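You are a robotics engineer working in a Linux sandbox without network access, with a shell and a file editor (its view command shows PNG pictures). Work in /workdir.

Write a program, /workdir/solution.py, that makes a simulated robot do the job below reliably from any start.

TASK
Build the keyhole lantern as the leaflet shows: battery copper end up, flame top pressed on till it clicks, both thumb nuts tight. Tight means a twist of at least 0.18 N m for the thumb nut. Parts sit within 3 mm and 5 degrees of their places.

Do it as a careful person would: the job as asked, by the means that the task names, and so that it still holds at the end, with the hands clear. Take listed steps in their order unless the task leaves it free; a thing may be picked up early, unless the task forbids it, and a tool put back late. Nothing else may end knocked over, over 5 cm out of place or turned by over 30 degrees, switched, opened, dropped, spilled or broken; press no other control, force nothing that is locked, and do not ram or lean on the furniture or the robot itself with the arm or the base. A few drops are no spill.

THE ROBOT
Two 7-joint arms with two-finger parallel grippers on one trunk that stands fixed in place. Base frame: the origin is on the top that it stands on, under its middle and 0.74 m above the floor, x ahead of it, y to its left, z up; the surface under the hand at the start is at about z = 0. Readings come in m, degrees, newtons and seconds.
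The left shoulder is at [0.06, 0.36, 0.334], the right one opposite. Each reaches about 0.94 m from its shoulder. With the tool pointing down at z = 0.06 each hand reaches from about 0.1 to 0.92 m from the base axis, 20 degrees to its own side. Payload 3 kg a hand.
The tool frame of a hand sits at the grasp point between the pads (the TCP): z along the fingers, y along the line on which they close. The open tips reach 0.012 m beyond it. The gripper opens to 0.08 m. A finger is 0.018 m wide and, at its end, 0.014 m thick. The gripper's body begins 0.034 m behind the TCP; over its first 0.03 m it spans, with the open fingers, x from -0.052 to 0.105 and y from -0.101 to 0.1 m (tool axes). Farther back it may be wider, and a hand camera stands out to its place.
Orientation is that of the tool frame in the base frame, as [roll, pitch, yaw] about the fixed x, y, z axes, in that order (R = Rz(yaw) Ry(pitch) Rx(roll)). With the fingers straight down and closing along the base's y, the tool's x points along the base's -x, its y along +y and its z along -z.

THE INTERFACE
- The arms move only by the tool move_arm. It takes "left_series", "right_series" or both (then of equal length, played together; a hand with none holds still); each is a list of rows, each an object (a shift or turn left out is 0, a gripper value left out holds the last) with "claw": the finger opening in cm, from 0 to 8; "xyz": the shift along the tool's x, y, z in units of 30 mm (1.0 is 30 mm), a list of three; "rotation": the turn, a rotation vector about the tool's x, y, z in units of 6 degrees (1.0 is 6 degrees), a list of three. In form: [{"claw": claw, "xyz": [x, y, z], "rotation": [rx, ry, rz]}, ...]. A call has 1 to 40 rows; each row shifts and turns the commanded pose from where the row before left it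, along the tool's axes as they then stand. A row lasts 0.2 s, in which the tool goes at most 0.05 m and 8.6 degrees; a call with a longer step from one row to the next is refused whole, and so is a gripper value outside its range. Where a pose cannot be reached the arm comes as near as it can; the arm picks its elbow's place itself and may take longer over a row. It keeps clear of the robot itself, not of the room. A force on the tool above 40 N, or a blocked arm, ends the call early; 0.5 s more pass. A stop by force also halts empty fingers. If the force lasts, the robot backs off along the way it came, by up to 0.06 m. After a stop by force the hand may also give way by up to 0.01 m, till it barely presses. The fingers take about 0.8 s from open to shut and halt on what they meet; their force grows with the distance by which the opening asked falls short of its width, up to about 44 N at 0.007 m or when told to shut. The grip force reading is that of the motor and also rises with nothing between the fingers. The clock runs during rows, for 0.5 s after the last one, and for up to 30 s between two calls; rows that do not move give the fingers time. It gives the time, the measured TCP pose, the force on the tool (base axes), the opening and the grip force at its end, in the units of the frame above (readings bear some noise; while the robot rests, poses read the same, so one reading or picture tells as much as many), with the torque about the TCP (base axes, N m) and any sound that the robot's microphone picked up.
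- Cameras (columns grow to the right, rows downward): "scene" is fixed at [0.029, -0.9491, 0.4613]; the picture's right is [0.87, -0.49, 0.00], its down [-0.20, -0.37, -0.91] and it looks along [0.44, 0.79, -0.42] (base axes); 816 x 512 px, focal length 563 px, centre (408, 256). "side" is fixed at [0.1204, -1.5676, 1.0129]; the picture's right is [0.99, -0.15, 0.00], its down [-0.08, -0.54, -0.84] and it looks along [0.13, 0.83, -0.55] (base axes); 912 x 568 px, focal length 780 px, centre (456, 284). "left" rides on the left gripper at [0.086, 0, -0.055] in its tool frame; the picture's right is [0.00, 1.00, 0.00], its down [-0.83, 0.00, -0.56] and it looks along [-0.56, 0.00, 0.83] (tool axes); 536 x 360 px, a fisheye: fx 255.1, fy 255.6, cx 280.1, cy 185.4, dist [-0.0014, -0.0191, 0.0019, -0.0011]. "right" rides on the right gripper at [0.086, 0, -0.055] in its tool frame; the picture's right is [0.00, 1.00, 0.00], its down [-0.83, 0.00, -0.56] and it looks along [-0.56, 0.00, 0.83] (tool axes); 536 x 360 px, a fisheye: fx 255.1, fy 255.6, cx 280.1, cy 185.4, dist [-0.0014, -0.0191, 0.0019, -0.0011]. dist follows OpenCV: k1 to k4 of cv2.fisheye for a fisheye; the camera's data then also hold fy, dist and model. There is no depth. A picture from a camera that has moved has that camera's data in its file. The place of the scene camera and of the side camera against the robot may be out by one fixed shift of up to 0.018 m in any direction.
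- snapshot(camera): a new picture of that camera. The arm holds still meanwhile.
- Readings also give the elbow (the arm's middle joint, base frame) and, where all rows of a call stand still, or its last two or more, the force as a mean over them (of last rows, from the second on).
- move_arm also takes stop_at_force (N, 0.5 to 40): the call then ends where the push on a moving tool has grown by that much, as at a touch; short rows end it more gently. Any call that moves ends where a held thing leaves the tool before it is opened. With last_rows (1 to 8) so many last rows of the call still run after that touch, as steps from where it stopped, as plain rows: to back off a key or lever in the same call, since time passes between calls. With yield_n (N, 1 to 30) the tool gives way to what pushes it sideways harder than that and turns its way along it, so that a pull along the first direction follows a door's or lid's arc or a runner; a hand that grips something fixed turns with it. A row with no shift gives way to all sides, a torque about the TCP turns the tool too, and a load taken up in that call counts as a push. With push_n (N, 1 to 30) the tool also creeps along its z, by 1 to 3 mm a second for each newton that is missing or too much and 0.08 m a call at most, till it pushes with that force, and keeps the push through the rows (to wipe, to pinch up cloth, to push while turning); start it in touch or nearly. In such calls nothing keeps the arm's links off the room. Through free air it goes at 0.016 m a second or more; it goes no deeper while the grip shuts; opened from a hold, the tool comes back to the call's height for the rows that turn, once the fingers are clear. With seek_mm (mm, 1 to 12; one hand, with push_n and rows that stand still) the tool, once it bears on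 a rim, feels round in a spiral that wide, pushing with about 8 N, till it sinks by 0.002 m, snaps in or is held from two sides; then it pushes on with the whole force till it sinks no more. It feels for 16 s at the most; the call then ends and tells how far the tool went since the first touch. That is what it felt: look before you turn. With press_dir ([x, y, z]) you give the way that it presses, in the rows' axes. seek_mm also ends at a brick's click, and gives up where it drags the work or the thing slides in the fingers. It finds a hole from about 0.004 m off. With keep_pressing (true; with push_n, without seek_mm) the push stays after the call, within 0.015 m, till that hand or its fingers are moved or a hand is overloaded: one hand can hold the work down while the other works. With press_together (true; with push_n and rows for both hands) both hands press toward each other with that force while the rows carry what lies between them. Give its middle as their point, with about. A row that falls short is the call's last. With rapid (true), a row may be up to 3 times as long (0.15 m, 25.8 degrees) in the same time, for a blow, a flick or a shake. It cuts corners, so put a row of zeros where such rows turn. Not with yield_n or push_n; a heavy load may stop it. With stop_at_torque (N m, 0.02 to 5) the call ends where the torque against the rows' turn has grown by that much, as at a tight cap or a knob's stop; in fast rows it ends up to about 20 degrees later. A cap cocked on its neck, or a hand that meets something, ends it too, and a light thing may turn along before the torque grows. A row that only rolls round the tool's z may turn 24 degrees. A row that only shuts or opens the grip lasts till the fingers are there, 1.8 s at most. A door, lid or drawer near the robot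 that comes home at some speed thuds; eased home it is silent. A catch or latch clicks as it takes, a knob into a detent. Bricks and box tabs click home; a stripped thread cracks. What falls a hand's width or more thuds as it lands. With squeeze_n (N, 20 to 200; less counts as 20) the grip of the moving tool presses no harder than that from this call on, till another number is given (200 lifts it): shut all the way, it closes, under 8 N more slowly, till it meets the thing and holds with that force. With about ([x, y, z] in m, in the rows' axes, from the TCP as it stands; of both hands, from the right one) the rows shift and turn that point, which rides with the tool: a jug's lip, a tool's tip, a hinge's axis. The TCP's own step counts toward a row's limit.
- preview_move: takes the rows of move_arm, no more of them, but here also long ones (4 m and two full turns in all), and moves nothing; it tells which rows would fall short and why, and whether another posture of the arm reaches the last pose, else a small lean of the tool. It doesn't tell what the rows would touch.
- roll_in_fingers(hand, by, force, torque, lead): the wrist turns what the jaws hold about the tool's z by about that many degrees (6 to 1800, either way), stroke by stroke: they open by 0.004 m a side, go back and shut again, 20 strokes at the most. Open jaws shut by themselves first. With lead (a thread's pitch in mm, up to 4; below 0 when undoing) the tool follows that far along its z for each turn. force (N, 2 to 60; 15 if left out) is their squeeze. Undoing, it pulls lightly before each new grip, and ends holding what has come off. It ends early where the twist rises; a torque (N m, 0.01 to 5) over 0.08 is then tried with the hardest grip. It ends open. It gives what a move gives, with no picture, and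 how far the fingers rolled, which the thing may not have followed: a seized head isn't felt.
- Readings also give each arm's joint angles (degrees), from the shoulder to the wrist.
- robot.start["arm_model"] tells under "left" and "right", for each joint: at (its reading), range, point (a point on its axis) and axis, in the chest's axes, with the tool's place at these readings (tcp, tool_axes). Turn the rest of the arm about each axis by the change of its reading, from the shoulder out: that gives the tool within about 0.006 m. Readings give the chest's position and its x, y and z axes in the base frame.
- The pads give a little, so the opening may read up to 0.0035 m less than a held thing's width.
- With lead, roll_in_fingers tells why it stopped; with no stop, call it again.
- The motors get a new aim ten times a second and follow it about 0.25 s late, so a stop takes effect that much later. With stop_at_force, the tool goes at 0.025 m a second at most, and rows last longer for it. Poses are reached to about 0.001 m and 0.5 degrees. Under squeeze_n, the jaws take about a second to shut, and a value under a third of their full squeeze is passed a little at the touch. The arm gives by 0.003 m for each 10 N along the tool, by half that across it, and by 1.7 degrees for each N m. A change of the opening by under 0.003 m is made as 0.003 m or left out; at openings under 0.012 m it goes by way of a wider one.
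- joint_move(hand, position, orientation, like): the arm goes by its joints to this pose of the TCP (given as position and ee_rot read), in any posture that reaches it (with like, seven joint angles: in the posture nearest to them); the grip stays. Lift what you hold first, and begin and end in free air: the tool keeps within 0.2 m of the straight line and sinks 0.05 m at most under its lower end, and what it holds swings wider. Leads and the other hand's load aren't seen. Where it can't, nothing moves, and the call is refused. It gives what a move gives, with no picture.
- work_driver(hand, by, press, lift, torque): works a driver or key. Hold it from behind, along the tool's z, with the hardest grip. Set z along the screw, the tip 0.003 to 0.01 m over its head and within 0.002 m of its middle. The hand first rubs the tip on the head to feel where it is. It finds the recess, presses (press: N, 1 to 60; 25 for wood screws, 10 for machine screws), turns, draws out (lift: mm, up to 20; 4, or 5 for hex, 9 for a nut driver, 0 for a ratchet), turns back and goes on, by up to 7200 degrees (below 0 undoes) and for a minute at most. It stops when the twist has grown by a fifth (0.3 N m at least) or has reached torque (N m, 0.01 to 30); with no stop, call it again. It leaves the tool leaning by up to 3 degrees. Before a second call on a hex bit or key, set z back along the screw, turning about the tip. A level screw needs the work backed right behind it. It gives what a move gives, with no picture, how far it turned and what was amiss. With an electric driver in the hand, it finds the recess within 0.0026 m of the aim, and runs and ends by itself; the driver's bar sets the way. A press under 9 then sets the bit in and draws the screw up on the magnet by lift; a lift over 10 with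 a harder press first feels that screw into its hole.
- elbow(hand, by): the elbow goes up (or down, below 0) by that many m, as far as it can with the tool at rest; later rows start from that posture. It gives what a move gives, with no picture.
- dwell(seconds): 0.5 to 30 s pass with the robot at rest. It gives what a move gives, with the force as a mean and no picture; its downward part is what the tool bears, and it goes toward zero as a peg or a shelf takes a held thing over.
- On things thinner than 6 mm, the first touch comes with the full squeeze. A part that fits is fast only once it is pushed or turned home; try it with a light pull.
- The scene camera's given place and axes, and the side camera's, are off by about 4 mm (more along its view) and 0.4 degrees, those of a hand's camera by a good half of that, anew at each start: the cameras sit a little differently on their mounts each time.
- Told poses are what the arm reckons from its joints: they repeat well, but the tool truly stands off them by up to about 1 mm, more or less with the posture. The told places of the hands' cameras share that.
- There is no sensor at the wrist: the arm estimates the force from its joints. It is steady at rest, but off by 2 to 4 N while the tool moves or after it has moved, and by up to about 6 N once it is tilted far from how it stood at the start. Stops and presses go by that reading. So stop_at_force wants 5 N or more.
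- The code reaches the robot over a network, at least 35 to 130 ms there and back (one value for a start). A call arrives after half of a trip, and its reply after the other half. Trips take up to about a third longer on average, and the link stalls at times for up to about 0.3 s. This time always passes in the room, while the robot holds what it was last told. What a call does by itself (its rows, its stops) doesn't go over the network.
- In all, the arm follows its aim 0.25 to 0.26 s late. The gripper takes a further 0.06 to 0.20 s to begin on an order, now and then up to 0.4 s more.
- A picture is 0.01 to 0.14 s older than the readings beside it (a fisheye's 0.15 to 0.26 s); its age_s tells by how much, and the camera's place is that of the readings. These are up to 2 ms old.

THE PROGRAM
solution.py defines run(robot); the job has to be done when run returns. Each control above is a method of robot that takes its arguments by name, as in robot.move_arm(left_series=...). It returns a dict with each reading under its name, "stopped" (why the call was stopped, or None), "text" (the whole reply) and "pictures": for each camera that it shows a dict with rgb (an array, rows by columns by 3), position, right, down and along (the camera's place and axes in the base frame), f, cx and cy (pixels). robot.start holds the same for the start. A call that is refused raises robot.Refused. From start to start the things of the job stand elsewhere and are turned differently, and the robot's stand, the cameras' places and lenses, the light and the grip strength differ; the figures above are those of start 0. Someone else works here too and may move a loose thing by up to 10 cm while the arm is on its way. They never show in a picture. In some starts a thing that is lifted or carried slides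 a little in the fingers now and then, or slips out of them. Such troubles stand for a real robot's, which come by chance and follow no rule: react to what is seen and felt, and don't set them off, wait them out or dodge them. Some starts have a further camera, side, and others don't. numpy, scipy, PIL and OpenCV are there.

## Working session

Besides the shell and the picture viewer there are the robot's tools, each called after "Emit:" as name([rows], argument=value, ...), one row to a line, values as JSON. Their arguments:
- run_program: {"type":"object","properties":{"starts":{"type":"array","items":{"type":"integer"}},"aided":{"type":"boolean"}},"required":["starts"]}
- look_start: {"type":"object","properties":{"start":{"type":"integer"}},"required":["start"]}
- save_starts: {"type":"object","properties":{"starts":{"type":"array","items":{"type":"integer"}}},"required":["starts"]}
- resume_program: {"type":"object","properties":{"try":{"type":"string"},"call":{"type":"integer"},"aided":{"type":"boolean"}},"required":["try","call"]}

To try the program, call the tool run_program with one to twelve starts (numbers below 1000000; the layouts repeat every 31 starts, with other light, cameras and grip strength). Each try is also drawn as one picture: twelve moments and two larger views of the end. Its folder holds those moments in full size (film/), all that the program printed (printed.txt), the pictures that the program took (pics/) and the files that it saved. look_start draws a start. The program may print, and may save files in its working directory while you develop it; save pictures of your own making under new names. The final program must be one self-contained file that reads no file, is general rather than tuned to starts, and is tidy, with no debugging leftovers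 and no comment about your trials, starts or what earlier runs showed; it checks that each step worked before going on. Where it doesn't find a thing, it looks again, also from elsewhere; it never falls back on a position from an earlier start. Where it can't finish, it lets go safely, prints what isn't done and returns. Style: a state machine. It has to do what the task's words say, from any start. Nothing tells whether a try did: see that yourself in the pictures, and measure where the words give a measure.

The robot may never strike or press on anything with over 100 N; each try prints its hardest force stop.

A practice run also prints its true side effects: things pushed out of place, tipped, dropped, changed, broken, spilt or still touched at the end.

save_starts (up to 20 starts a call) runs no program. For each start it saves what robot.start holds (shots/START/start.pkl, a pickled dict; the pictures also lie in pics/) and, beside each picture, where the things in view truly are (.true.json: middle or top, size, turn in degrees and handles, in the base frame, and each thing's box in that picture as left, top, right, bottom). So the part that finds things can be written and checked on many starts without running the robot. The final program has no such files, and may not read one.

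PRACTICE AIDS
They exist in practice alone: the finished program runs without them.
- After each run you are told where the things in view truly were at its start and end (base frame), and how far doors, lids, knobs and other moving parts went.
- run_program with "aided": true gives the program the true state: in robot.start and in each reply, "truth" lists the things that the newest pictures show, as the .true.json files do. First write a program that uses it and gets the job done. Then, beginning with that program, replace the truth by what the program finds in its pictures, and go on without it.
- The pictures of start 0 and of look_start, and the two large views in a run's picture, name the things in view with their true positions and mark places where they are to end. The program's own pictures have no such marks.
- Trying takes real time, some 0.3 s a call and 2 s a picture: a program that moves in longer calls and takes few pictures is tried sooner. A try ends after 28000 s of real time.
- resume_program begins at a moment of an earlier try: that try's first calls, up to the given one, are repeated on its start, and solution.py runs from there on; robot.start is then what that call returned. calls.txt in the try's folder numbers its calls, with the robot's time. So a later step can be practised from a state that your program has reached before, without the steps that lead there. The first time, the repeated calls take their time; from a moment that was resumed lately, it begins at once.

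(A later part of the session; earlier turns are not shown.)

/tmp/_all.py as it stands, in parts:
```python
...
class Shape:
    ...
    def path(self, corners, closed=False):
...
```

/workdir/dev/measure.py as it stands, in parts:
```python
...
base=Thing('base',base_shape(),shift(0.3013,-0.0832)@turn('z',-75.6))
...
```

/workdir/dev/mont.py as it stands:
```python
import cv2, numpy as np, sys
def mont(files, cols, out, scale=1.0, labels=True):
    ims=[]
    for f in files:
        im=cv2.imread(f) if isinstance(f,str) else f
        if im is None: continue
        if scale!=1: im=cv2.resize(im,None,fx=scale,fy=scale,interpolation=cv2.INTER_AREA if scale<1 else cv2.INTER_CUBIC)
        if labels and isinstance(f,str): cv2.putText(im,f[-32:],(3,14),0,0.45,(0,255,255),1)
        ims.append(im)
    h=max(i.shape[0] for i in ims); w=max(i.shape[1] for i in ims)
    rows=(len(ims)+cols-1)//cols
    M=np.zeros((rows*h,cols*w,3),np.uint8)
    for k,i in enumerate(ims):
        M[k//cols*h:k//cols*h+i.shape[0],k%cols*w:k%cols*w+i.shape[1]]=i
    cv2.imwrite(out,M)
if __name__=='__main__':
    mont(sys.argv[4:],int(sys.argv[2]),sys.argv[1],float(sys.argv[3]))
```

View /workdir/view/a.png

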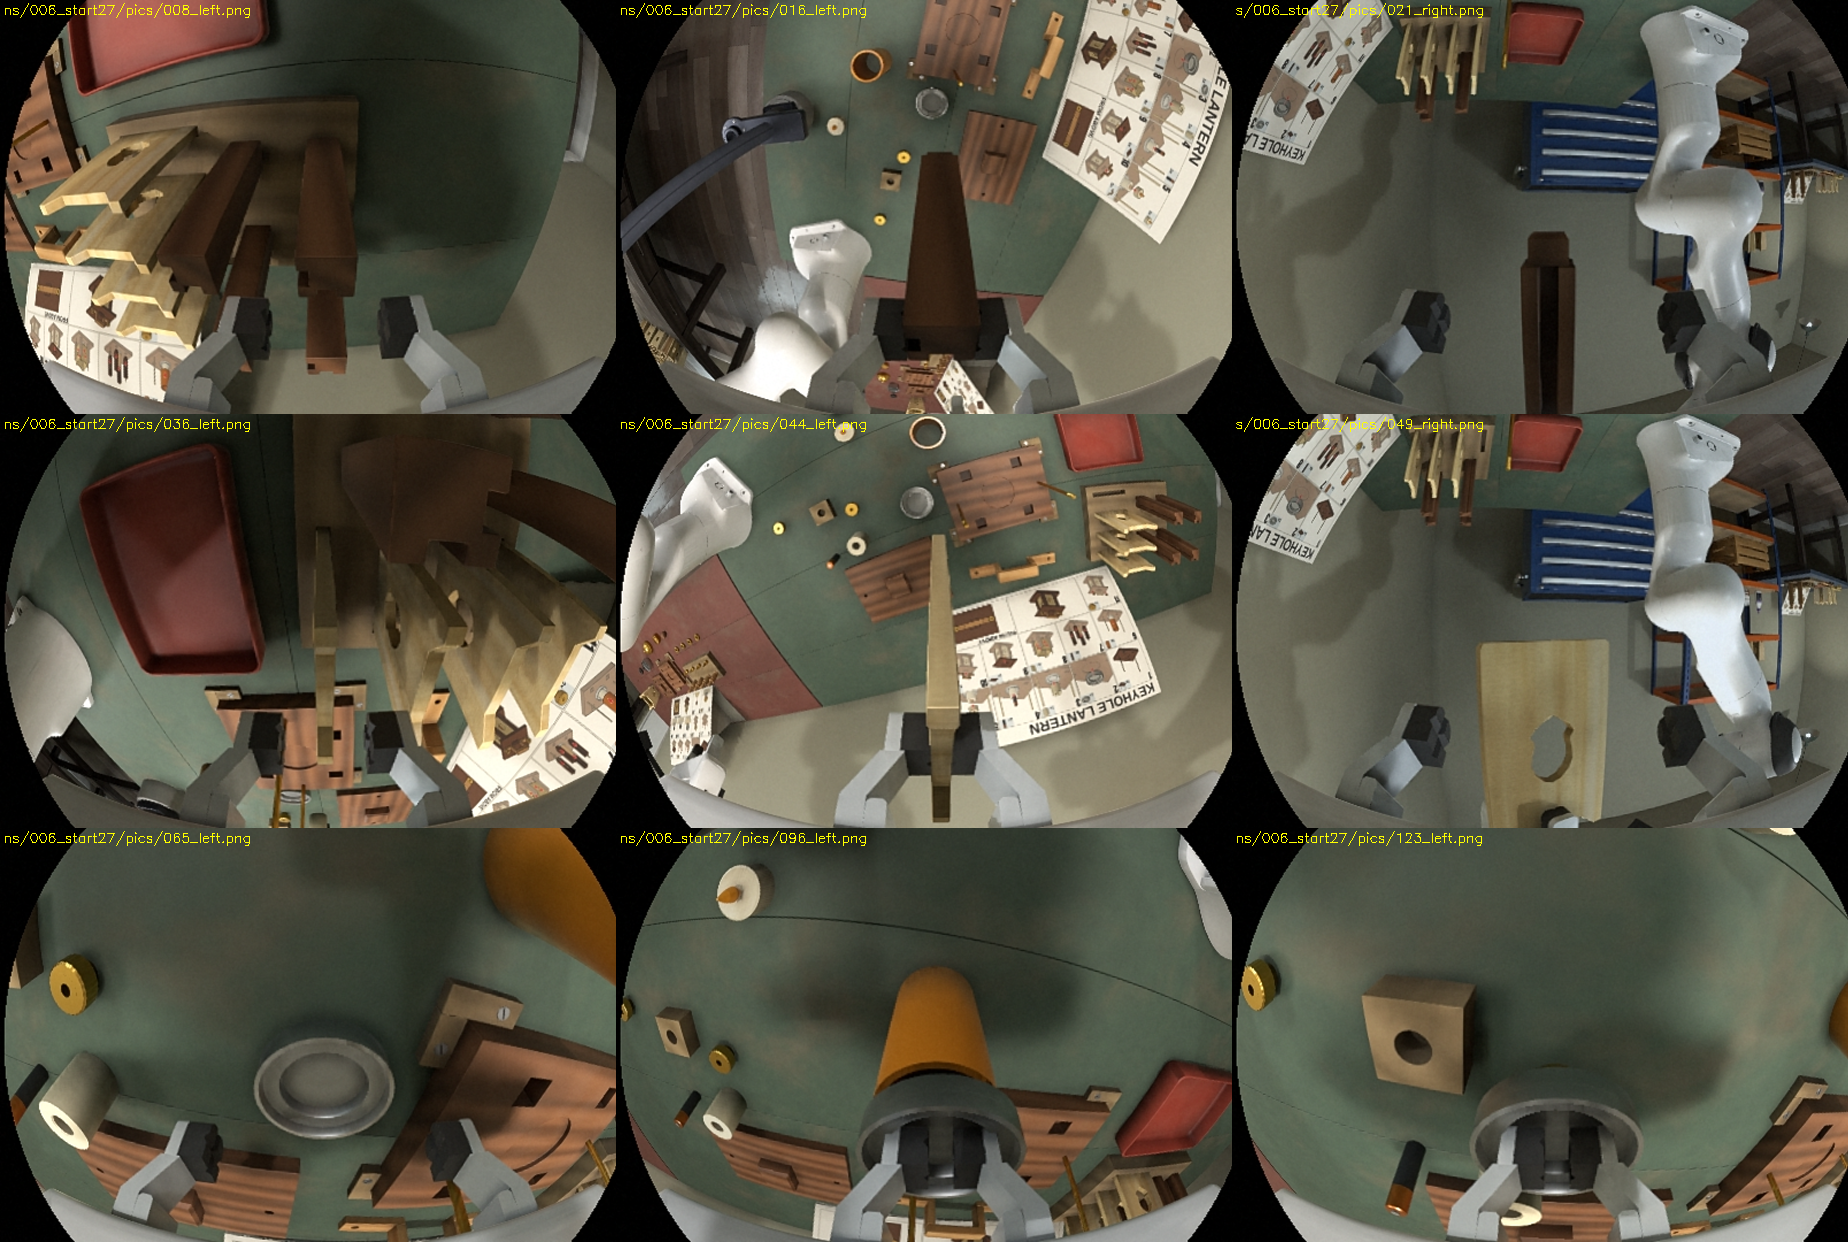

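View /workdir/view/b.png

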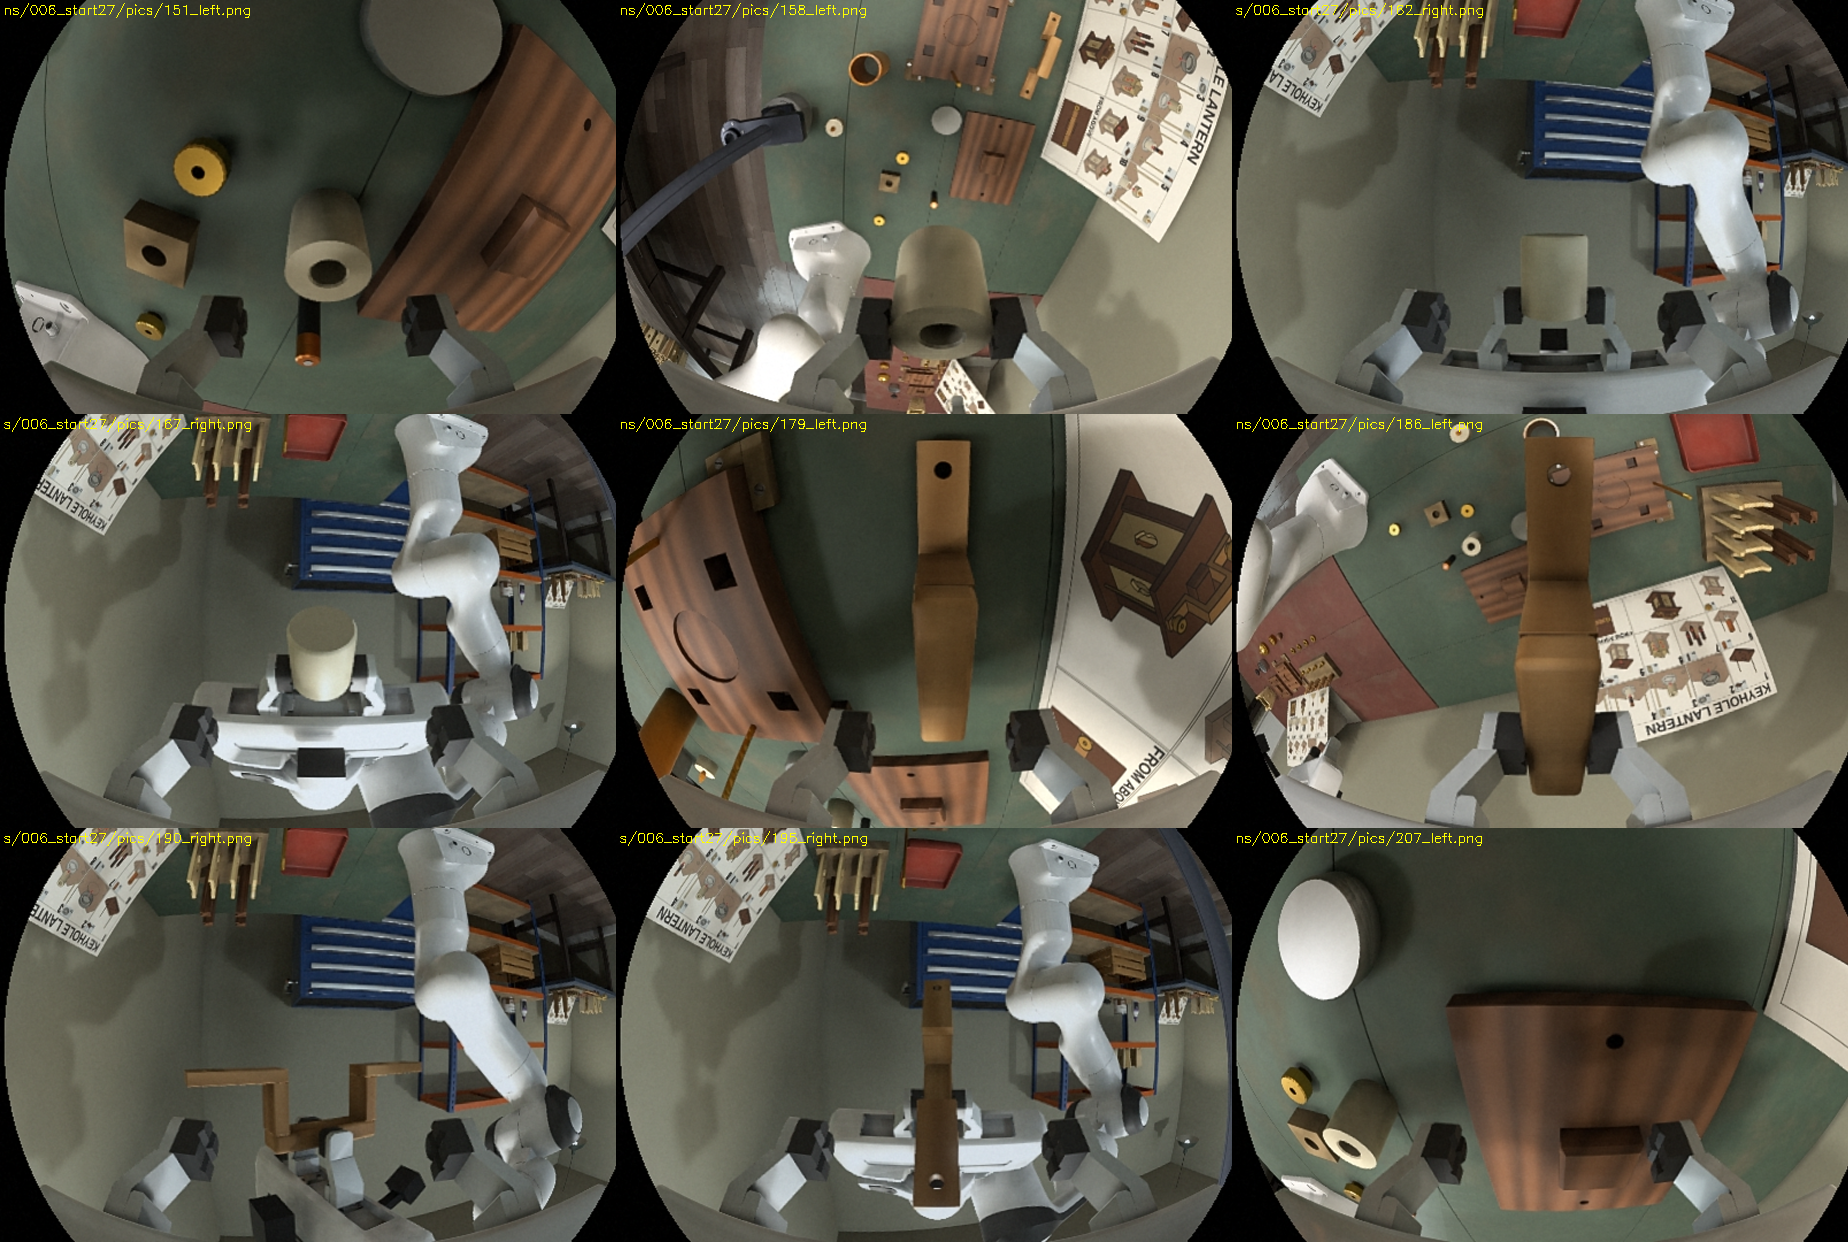

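```bash
cd /workdir && cat > /tmp/z.py <<'E'
import sys; sys.path.insert(0,'dev')
import cv2, numpy as np
from mont import mont
def crop(p,x0,y0,w,h,z,g=1.0):
    im=cv2.imread(p)[y0:y0+h,x0:x0+w]
    im=np.clip((im/255.)**g*255,0,255).astype(np.uint8)
    return cv2.resize(im,None,fx=z,fy=z,interpolation=cv2.INTER_CUBIC)
P='runs/006_start27/pics/'
Q='runs/006_start16/pics/'
mont([crop(P+'021_right.png',225,185,100,100,6,.7),crop(P+'049_right.png',195,180,150,150,4),crop(P+'207_left.png',240,230,150,120,4,.7),
      crop(P+'151_left.png',400,130,130,130,4.6,.7),crop(P+'190_right.png',150,180,240,160,2.5),crop(P+'065_left.png',205,160,150,130,4)],3,'view/a.png')
mont([Q+f for f in ['008_right.png','016_right.png','021_left.png','026_left.png','041_right.png','073_right.png']],3,'view/b.png',1.15)
E
python3 /tmp/z.py
```

```text
(no output)
```

View /workdir/view/a.png

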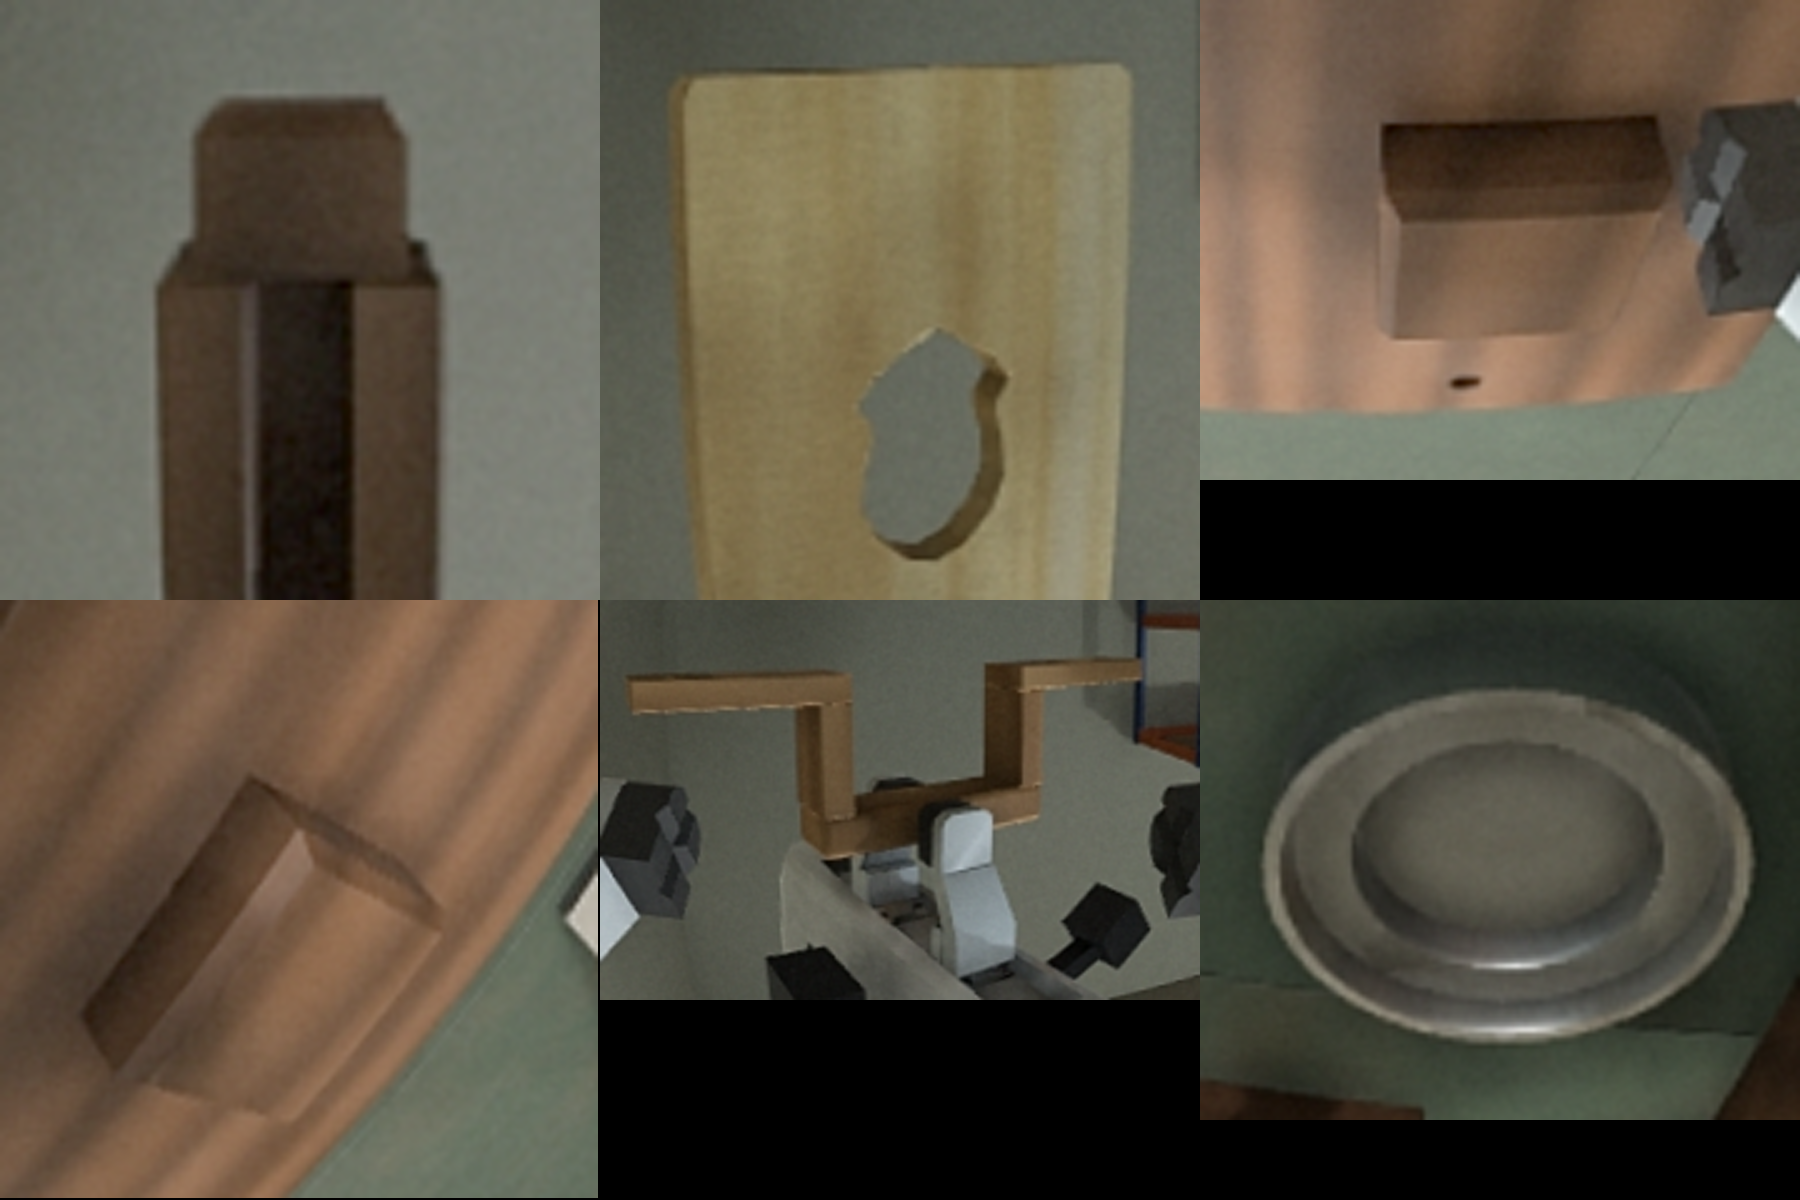

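View /workdir/view/b.png

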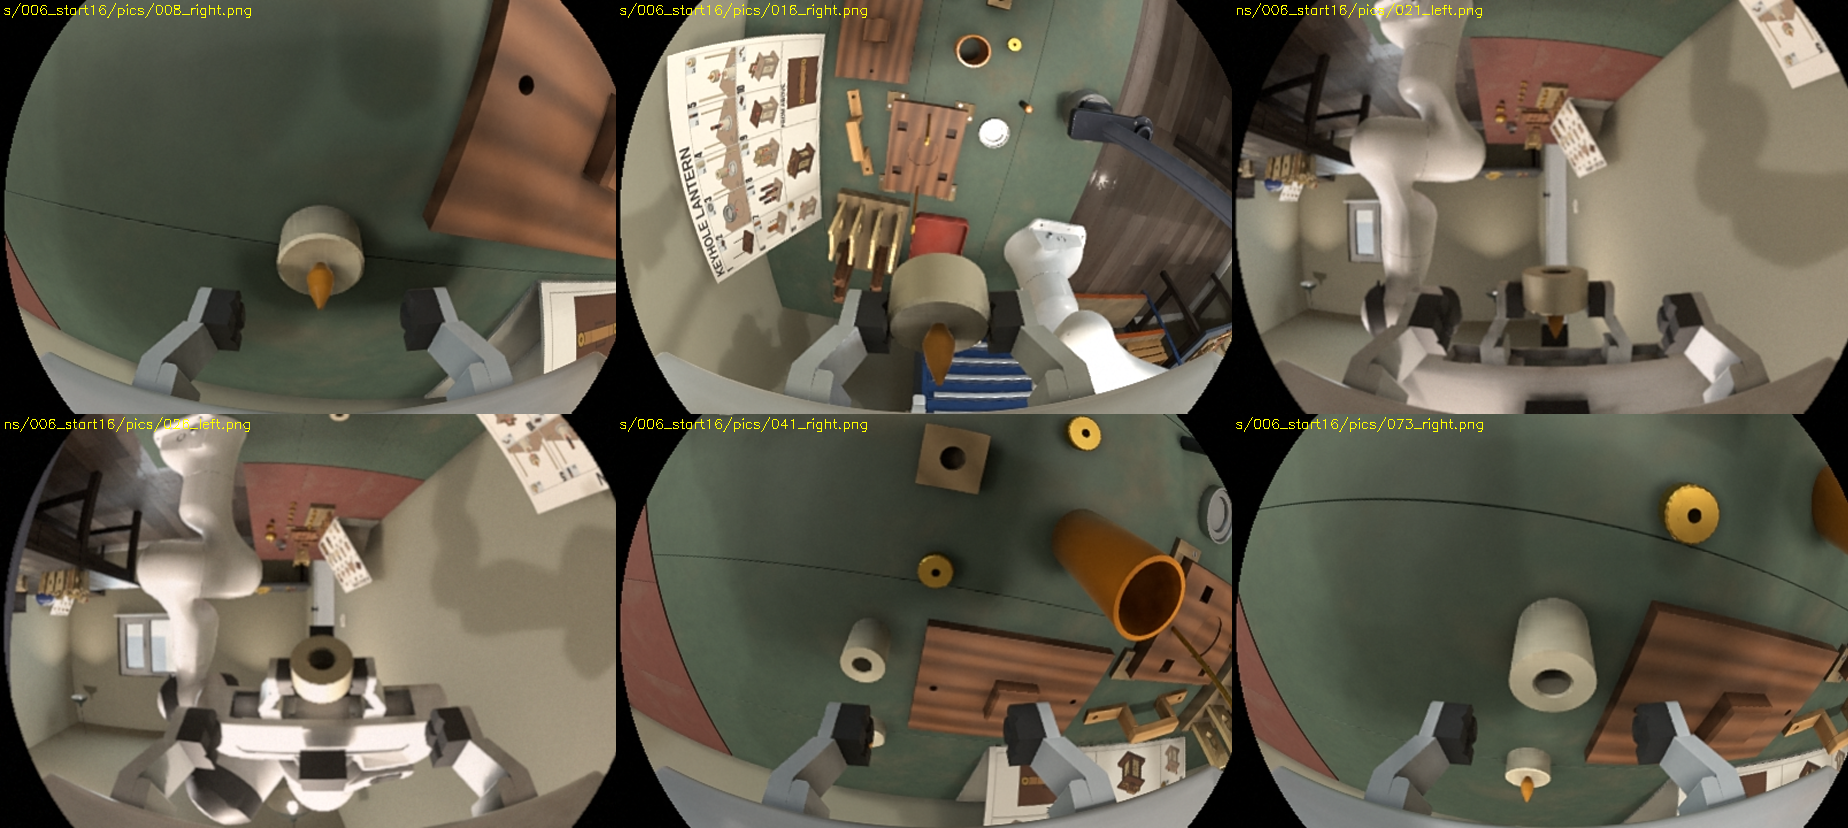

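```bash
cd /workdir && cat dev/measure.py
ls runs/004_start0/pics | grep png | tr '\n' ' '; P=runs/004_start0/pics; python3 dev/mont.py view/a.png 5 0.7 $(ls $P/*.png | grep -v '/000_')
```

```text
import sys; sys.path.insert(0,'/workdir/dev')
from lib import *
import inspect
def defaults(f): return {k:v.default+1e-3 for k,v in inspect.signature(f).parameters.items()}
cam=Camera()
V=[load_view(f,cam) for f in sorted(glob.glob('runs/004_start0/pics/*right.png'))[1:]]
base=Thing('base',base_shape(),shift(0.3013,-0.0832)@turn('z',-75.6))
T=true_things(0)
def mk(n,sh): return [Thing(n,sh,shift(t['centre'][0],t['centre'][1],t['foot_top_z'][0])@turn('z',t['yaw'])) for t in T if n in t['name']]
posts=mk('post',post_shape()); panels=mk('panel',panel_shape()); roof=mk('roof',roof_shape()); handle=mk('handle',handle_shape())
rack=Thing('rack',Shape(box(200,170,(0,26))),shift(0.35,0.17)@turn('z',-77))
scene=[base,*posts,*panels,*roof,*handle,rack]
t0=time.time()
U=[Unknown(base,'pose',spread((10,10,1),(0.1,0.1,3))),Unknown(cam,'mount',spread(2.5,0.3))]+[Unknown(v,'drift',spread(0.5,0.05)) for v in V[:8]]
fit([base],V[:8],scene,U); print(time.time()-t0,show(base.pose),tw(cam.mount),edge_support(base,V[:8],scene))
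U=[Unknown(base,'pose',spread((10,10,1),(0.1,0.1,3))),Unknown(cam,'mount',spread(2.5,0.3))]+[Unknown(v,'drift',spread(0.5,0.05)) for v in V[:8]]
fit_dims([base],base_shape,defaults(base_shape),['w','d','h','so','sw','ro','rd','top','td'],V[:8],scene,U); print(show(base.pose),tw(cam.mount),edge_support(base,V[:8],scene))
for v in V[:8]: print(tw(v.drift))
def meas(th,builder,free,views,sz=0.5,**kw):
    fit(th,views,scene,[Unknown(t,'pose',spread((3,3,sz),(0.2,0.2,2))) for t in th],(4,2))
    U=[Unknown(t,'pose',spread((3,3,sz),(0.2,0.2,2))) for t in th]+[Unknown(v,'drift',spread(0.5,0.05)) for v in views]
    d=fit_dims(th,builder,{**defaults(builder),**kw},free,views,scene,U)
    for t in th: print('  ',t.name,show(t.pose),round(edge_support(t,views,scene),2))
meas(posts,post_shape,['w','gw','gd'],V[8:16])
meas(panels,panel_shape,['w','t','notch','e','n'],V[8:16])
meas(roof,roof_shape,['w','d','h','ro','hd','kw','kt'],V[19:25])
meas(handle,handle_shape,['w','d','h','ro','hd','bw','top','bt','leg'],V[:8]+V[13:16])
tube=mk('tube',can_shape(51,98,45)); body=mk('body',can_shape(36,42,16)); dish=mk('dish',can_shape(59,15,53)); bat=mk('battery',can_shape(14,49,5))
meas(tube,can_shape,['d','h','bore'],V[19:25],d=51,h=98,bore=45)
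meas(body,can_shape,['d','h','bore'],V[19:25],d=36,h=42,bore=16)
meas(dish,can_shape,['d','h','bore'],V[16:19]+V[:8],d=59,h=15,bore=53)
meas(bat,can_shape,['d','h','bore'],V[16:19]+V[:8],d=14,h=49,bore=5)
mont([overlay(V[1],[base],scene,crop=10,size=620),overlay(V[10],posts,scene,crop=10,size=620),overlay(V[14],panels,scene,crop=10,size=620),overlay(V[23],roof,scene,crop=10,size=620),overlay(V[15],handle,scene,crop=10,size=620),overlay(V[16],dish,scene,crop=10,size=620)],3,'view/m1.png')
000_left.png 000_right.png 000_scene.png 000_side.png 006_right.png 009_right.png 013_right.png 016_right.png 020_right.png 024_right.png 027_right.png 031_right.png 032_scene.png 033_side.png 036_right.png 040_right.png 043_right.png 047_right.png 050_right.png 054_right.png 057_right.png 061_right.png 067_right.png 070_right.png 074_right.png 079_right.png 082_right.png 086_right.png 091_right.png 094_right.png 098_right.png 100_scene.png 101_side.png 
```

View /workdir/view/a.png

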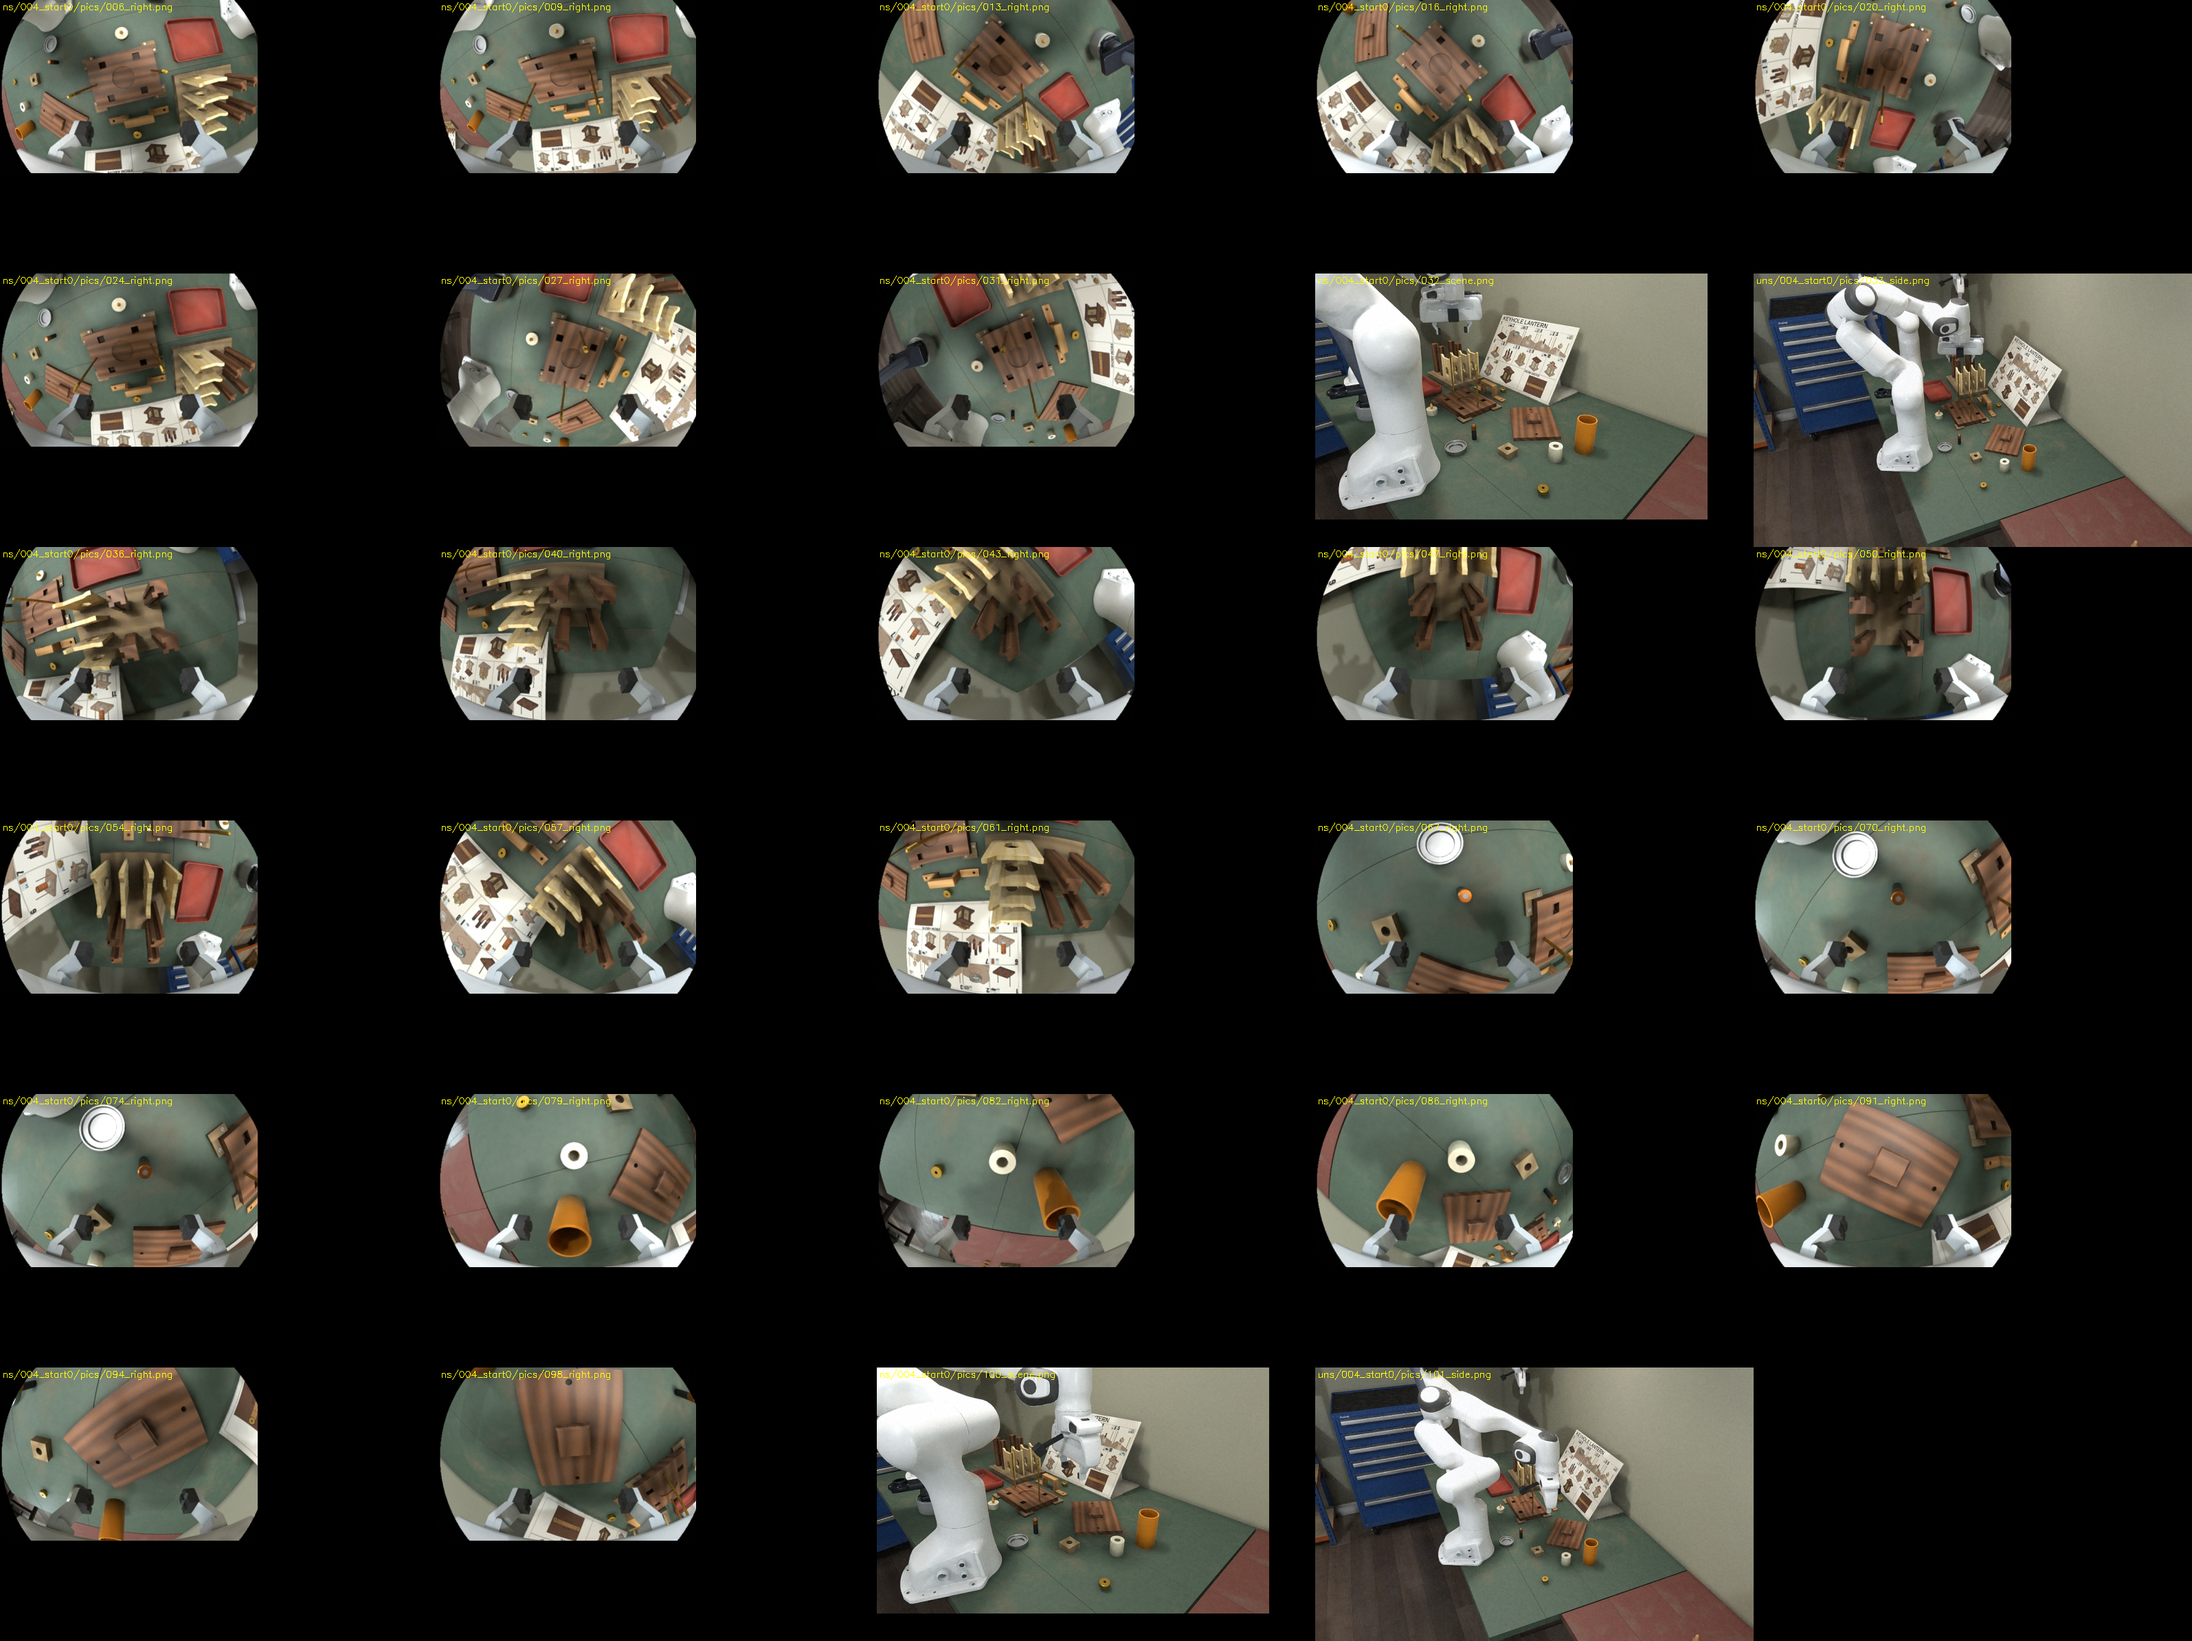

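```bash
cd /workdir && python3 - <<'E'
import pickle, numpy as np
np.set_printoptions(suppress=True,linewidth=200,precision=3)
for s in (0,5):
    d=pickle.load(open(f'shots/{s}/start.pkl','rb'))
    print([k for k in d])
    for side in ('left','right'):
        m=d['arm_model'][side]
        for k in m: print(side,k,np.array(m[k]).tolist())
    print(d['chest position'])
    break
for s in range(31):
    d=pickle.load(open(f'shots/{s}/start.pkl','rb'))
    print(s,d['left_position'],d['right_position'],d['left_ee_rot'],d['chest position'],d['arm_model']['left']['point'][0],list(d['pictures']))
E
```

```text
['stopped', 'text', 'time_s', 'left_position', 'left_ee_rot', 'left_ft_force', 'left_ft_torque', 'left_width', 'left_finger_force', 'left_joint angles', 'left_elbow', 'right_position', 'right_ee_rot', 'right_ft_force', 'right_ft_torque', 'right_width', 'right_finger_force', 'right_joint angles', 'right_elbow', 'chest position', 'chest axes', 'pictures', 'arm_model']
left at [10.98, 5.8, 8.81, 120.28, -1.11, 54.04, 20.35]
left range [[-164.0, 164.0], [-99.0, 99.0], [-164.0, 164.0], [6.0, 174.0], [-164.0, 164.0], [-33.0, 179.0], [-209.0, 119.0]]
left point [[0.06, 0.36, 0.0], [0.06, 0.36, 0.0], [0.0914, 0.3539, 0.3144], [0.1686, 0.3261, 0.3062], [0.5057, 0.2024, 0.1472], [0.5057, 0.2024, 0.1472], [0.5881, 0.1718, 0.0401]]
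left axis [[0.0, 0.0, -1.0], [0.1905, 0.9817, 0.0], [-0.0992, 0.0193, -0.9949], [0.3379, 0.9411, -0.0155], [-0.7582, 0.2819, 0.5879], [0.3486, 0.9373, 0.0001], [0.0007, -0.0004, 1.0]]
left slides [False, False, False, False, False, False, False]
left tcp [0.5881, 0.1718, -0.0599]
left tool_axes [[-1.0, 0.0009, 0.0007], [0.0009, 1.0, 0.0004], [-0.0007, 0.0004, -1.0]]
right at [1.45, -15.05, 4.12, 140.99, 1.36, 54.05, 4.69]
right range [[-164.0, 164.0], [-99.0, 99.0], [-164.0, 164.0], [6.0, 174.0], [-164.0, 164.0], [-33.0, 179.0], [-209.0, 119.0]]
right point [[0.06, -0.36, 0.0], [0.06, -0.36, 0.0], [-0.022, -0.3621, 0.3052], [0.0572, -0.3541, 0.3266], [0.4151, -0.3231, 0.1678], [0.4151, -0.3231, 0.1678], [0.5028, -0.316, 0.0608]]
right axis [[0.0, 0.0, 1.0], [-0.0253, 0.9997, 0.0], [-0.2596, -0.0066, 0.9657], [-0.0946, 0.9953, -0.0187], [0.8067, 0.0656, -0.5873], [-0.0807, 0.9967, 0.0005], [-0.0003, 0.0005, -1.0]]
right slides [False, False, False, False, False, False, False]
right tcp [0.5028, -0.3159, -0.0392]
right tool_axes [[-1.0, 0.001, 0.0003], [0.001, 1.0, 0.0005], [-0.0003, 0.0005, -1.0]]
[0.0001, 0.0, 0.3342]
0 [0.588, 0.1717, 0.2738] [0.5027, -0.3159, 0.2947] [-180.0, 0.0, 179.9] [0.0001, 0.0, 0.3342] [0.06, 0.36, 0.0] ['scene', 'right', 'left', 'side']
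1 [0.5423, 0.3427, 0.3128] [0.5304, -0.1053, 0.269] [180.0, 0.0, -180.0] [0.0001, 0.0, 0.3339] [0.06, 0.36, 0.0] ['scene', 'right', 'left', 'side']
2 [0.4216, 0.4265, 0.3437] [0.6946, -0.36, 0.241] [180.0, 0.0, -180.0] [0.0001, 0.0002, 0.3341] [0.06, 0.36, 0.0] ['scene', 'right', 'left', 'side']
3 [0.3243, 0.4006, 0.3225] [0.573, -0.3605, 0.2407] [180.0, 0.0, -180.0] [-0.0001, 0.0001, 0.3341] [0.06, 0.36, 0.0] ['scene', 'right', 'left', 'side']
4 [0.3871, 0.4947, 0.3244] [0.5267, -0.0287, 0.2613] [-180.0, -0.1, 179.9] [0.0, -0.0, 0.3341] [0.06, 0.36, 0.0] ['scene', 'right', 'left', 'side']
5 [0.5702, 0.3174, 0.3372] [0.5731, -0.3598, 0.2404] [-179.9, 0.1, -179.9] [0.0, -0.0001, 0.334] [0.06, 0.36, 0.0] ['scene', 'right', 'left', 'side']
6 [0.5495, 0.2018, 0.3298] [0.5534, -0.2985, 0.3306] [-180.0, 0.0, -180.0] [0.0003, -0.0001, 0.3341] [0.06, 0.36, 0.0] ['scene', 'right', 'left', 'side']
7 [0.522, 0.4228, 0.2947] [0.5689, -0.0179, 0.2851] [-180.0, 0.0, 180.0] [0.0, -0.0, 0.3339] [0.06, 0.36, 0.0] ['scene', 'right', 'left', 'side']
8 [0.6056, 0.1652, 0.2767] [0.5748, -0.2702, 0.2787] [180.0, 0.1, 180.0] [0.0, 0.0001, 0.3338] [0.06, 0.36, 0.0] ['scene', 'right', 'left', 'side']
9 [0.4825, 0.4351, 0.3238] [0.6321, -0.0275, 0.3386] [-180.0, 0.0, 180.0] [0.0, -0.0001, 0.334] [0.06, 0.36, 0.0] ['scene', 'right', 'left', 'side']
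10 [0.5725, 0.3617, 0.3148] [0.5488, -0.1849, 0.3406] [180.0, 0.0, -180.0] [0.0, 0.0, 0.3343] [0.06, 0.36, 0.0] ['scene', 'right', 'left', 'side']
11 [0.4662, 0.2349, 0.3049] [0.6002, -0.3125, 0.2882] [180.0, 0.0, -180.0] [0.0001, 0.0, 0.334] [0.06, 0.36, 0.0] ['scene', 'right', 'left', 'side']
12 [0.4344, 0.3794, 0.3477] [0.5729, -0.3599, 0.2411] [-180.0, -0.1, -180.0] [0.0001, -0.0, 0.334] [0.06, 0.36, 0.0] ['scene', 'right', 'left', 'side']
13 [0.4928, 0.4572, 0.2773] [0.5343, 0.0011, 0.2707] [180.0, 0.1, 180.0] [-0.0, 0.0, 0.3339] [0.06, 0.36, 0.0] ['scene', 'right', 'left', 'side']
14 [0.6037, 0.2097, 0.3021] [0.6939, -0.3595, 0.24] [-180.0, 0.0, 180.0] [-0.0, 0.0001, 0.334] [0.06, 0.36, 0.0] ['scene', 'right', 'left', 'side']
15 [0.4621, 0.4208, 0.3257] [0.582, -0.0222, 0.2593] [180.0, 0.0, -180.0] [-0.0001, 0.0, 0.3341] [0.06, 0.36, 0.0] ['scene', 'right', 'left', 'side']
16 [0.5166, 0.2842, 0.2682] [0.5266, -0.0916, 0.2777] [-179.9, 0.0, 180.0] [0.0001, -0.0, 0.334] [0.06, 0.36, 0.0] ['scene', 'right', 'left', 'side']
17 [0.4999, 0.4434, 0.2542] [0.6949, -0.3601, 0.2536] [180.0, 0.2, -179.8] [0.0002, -0.0001, 0.334] [0.06, 0.36, 0.0] ['scene', 'right', 'left', 'side']
18 [0.5407, 0.1111, 0.3558] [0.5312, -0.3537, 0.3387] [-180.0, 0.0, -180.0] [0.0, 0.0001, 0.3342] [0.06, 0.36, 0.0] ['scene', 'right', 'left', 'side']
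19 [0.4562, 0.4933, 0.2989] [0.5348, 0.0484, 0.3225] [-179.9, -0.1, -179.8] [0.0, 0.0001, 0.3341] [0.06, 0.36, 0.0] ['scene', 'right', 'left', 'side']
20 [0.5188, 0.1714, 0.2668] [0.6943, -0.3602, 0.2662] [180.0, 0.1, -180.0] [-0.0, -0.0001, 0.3341] [0.06, 0.36, 0.0] ['scene', 'right', 'left', 'side']
21 [0.4147, 0.4018, 0.2466] [0.4832, -0.045, 0.3298] [180.0, -0.1, 180.0] [0.0002, 0.0, 0.334] [0.06, 0.36, 0.0] ['scene', 'right', 'left', 'side']
22 [0.4159, 0.4883, 0.3559] [0.4852, 0.0121, 0.2518] [180.0, -0.1, 180.0] [-0.0001, -0.0001, 0.3341] [0.06, 0.36, 0.0] ['scene', 'right', 'left', 'side']
23 [0.6331, 0.1742, 0.3489] [0.5757, -0.3356, 0.299] [179.9, 0.1, -179.9] [0.0002, -0.0002, 0.3341] [0.06, 0.36, 0.0] ['scene', 'right', 'left', 'side']
24 [0.3851, 0.5015, 0.3103] [0.5304, 0.061, 0.3185] [180.0, 0.0, -179.9] [-0.0002, -0.0002, 0.3341] [0.06, 0.36, 0.0] ['scene', 'right', 'left', 'side']
25 [0.5188, 0.2199, 0.2499] [0.5717, -0.2368, 0.3211] [180.0, 0.0, -180.0] [-0.0001, 0.0001, 0.334] [0.06, 0.36, 0.0] ['scene', 'right', 'left', 'side']
26 [0.5193, 0.4262, 0.2474] [0.6943, -0.3599, 0.2475] [180.0, 0.0, -180.0] [-0.0001, -0.0001, 0.334] [0.06, 0.36, 0.0] ['scene', 'right', 'left', 'side']
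27 [0.4325, 0.472, 0.3477] [0.6133, -0.0569, 0.2825] [-179.9, 0.1, -179.8] [0.0, 0.0001, 0.334] [0.06, 0.36, 0.0] ['scene', 'right', 'left', 'side']
28 [0.4717, 0.4917, 0.3566] [0.6947, -0.3604, 0.2413] [180.0, 0.0, -180.0] [-0.0001, -0.0001, 0.3339] [0.06, 0.36, 0.0] ['scene', 'right', 'left', 'side']
29 [0.5077, 0.4398, 0.2604] [0.4848, 0.016, 0.2602] [180.0, 0.0, -180.0] [-0.0, -0.0, 0.334] [0.06, 0.36, 0.0] ['scene', 'right', 'left', 'side']
30 [0.5415, 0.2941, 0.3518] [0.6947, -0.3597, 0.2411] [179.9, 0.1, 179.9] [-0.0, -0.0001, 0.334] [0.06, 0.36, 0.0] ['scene', 'right', 'left', 'side']
```

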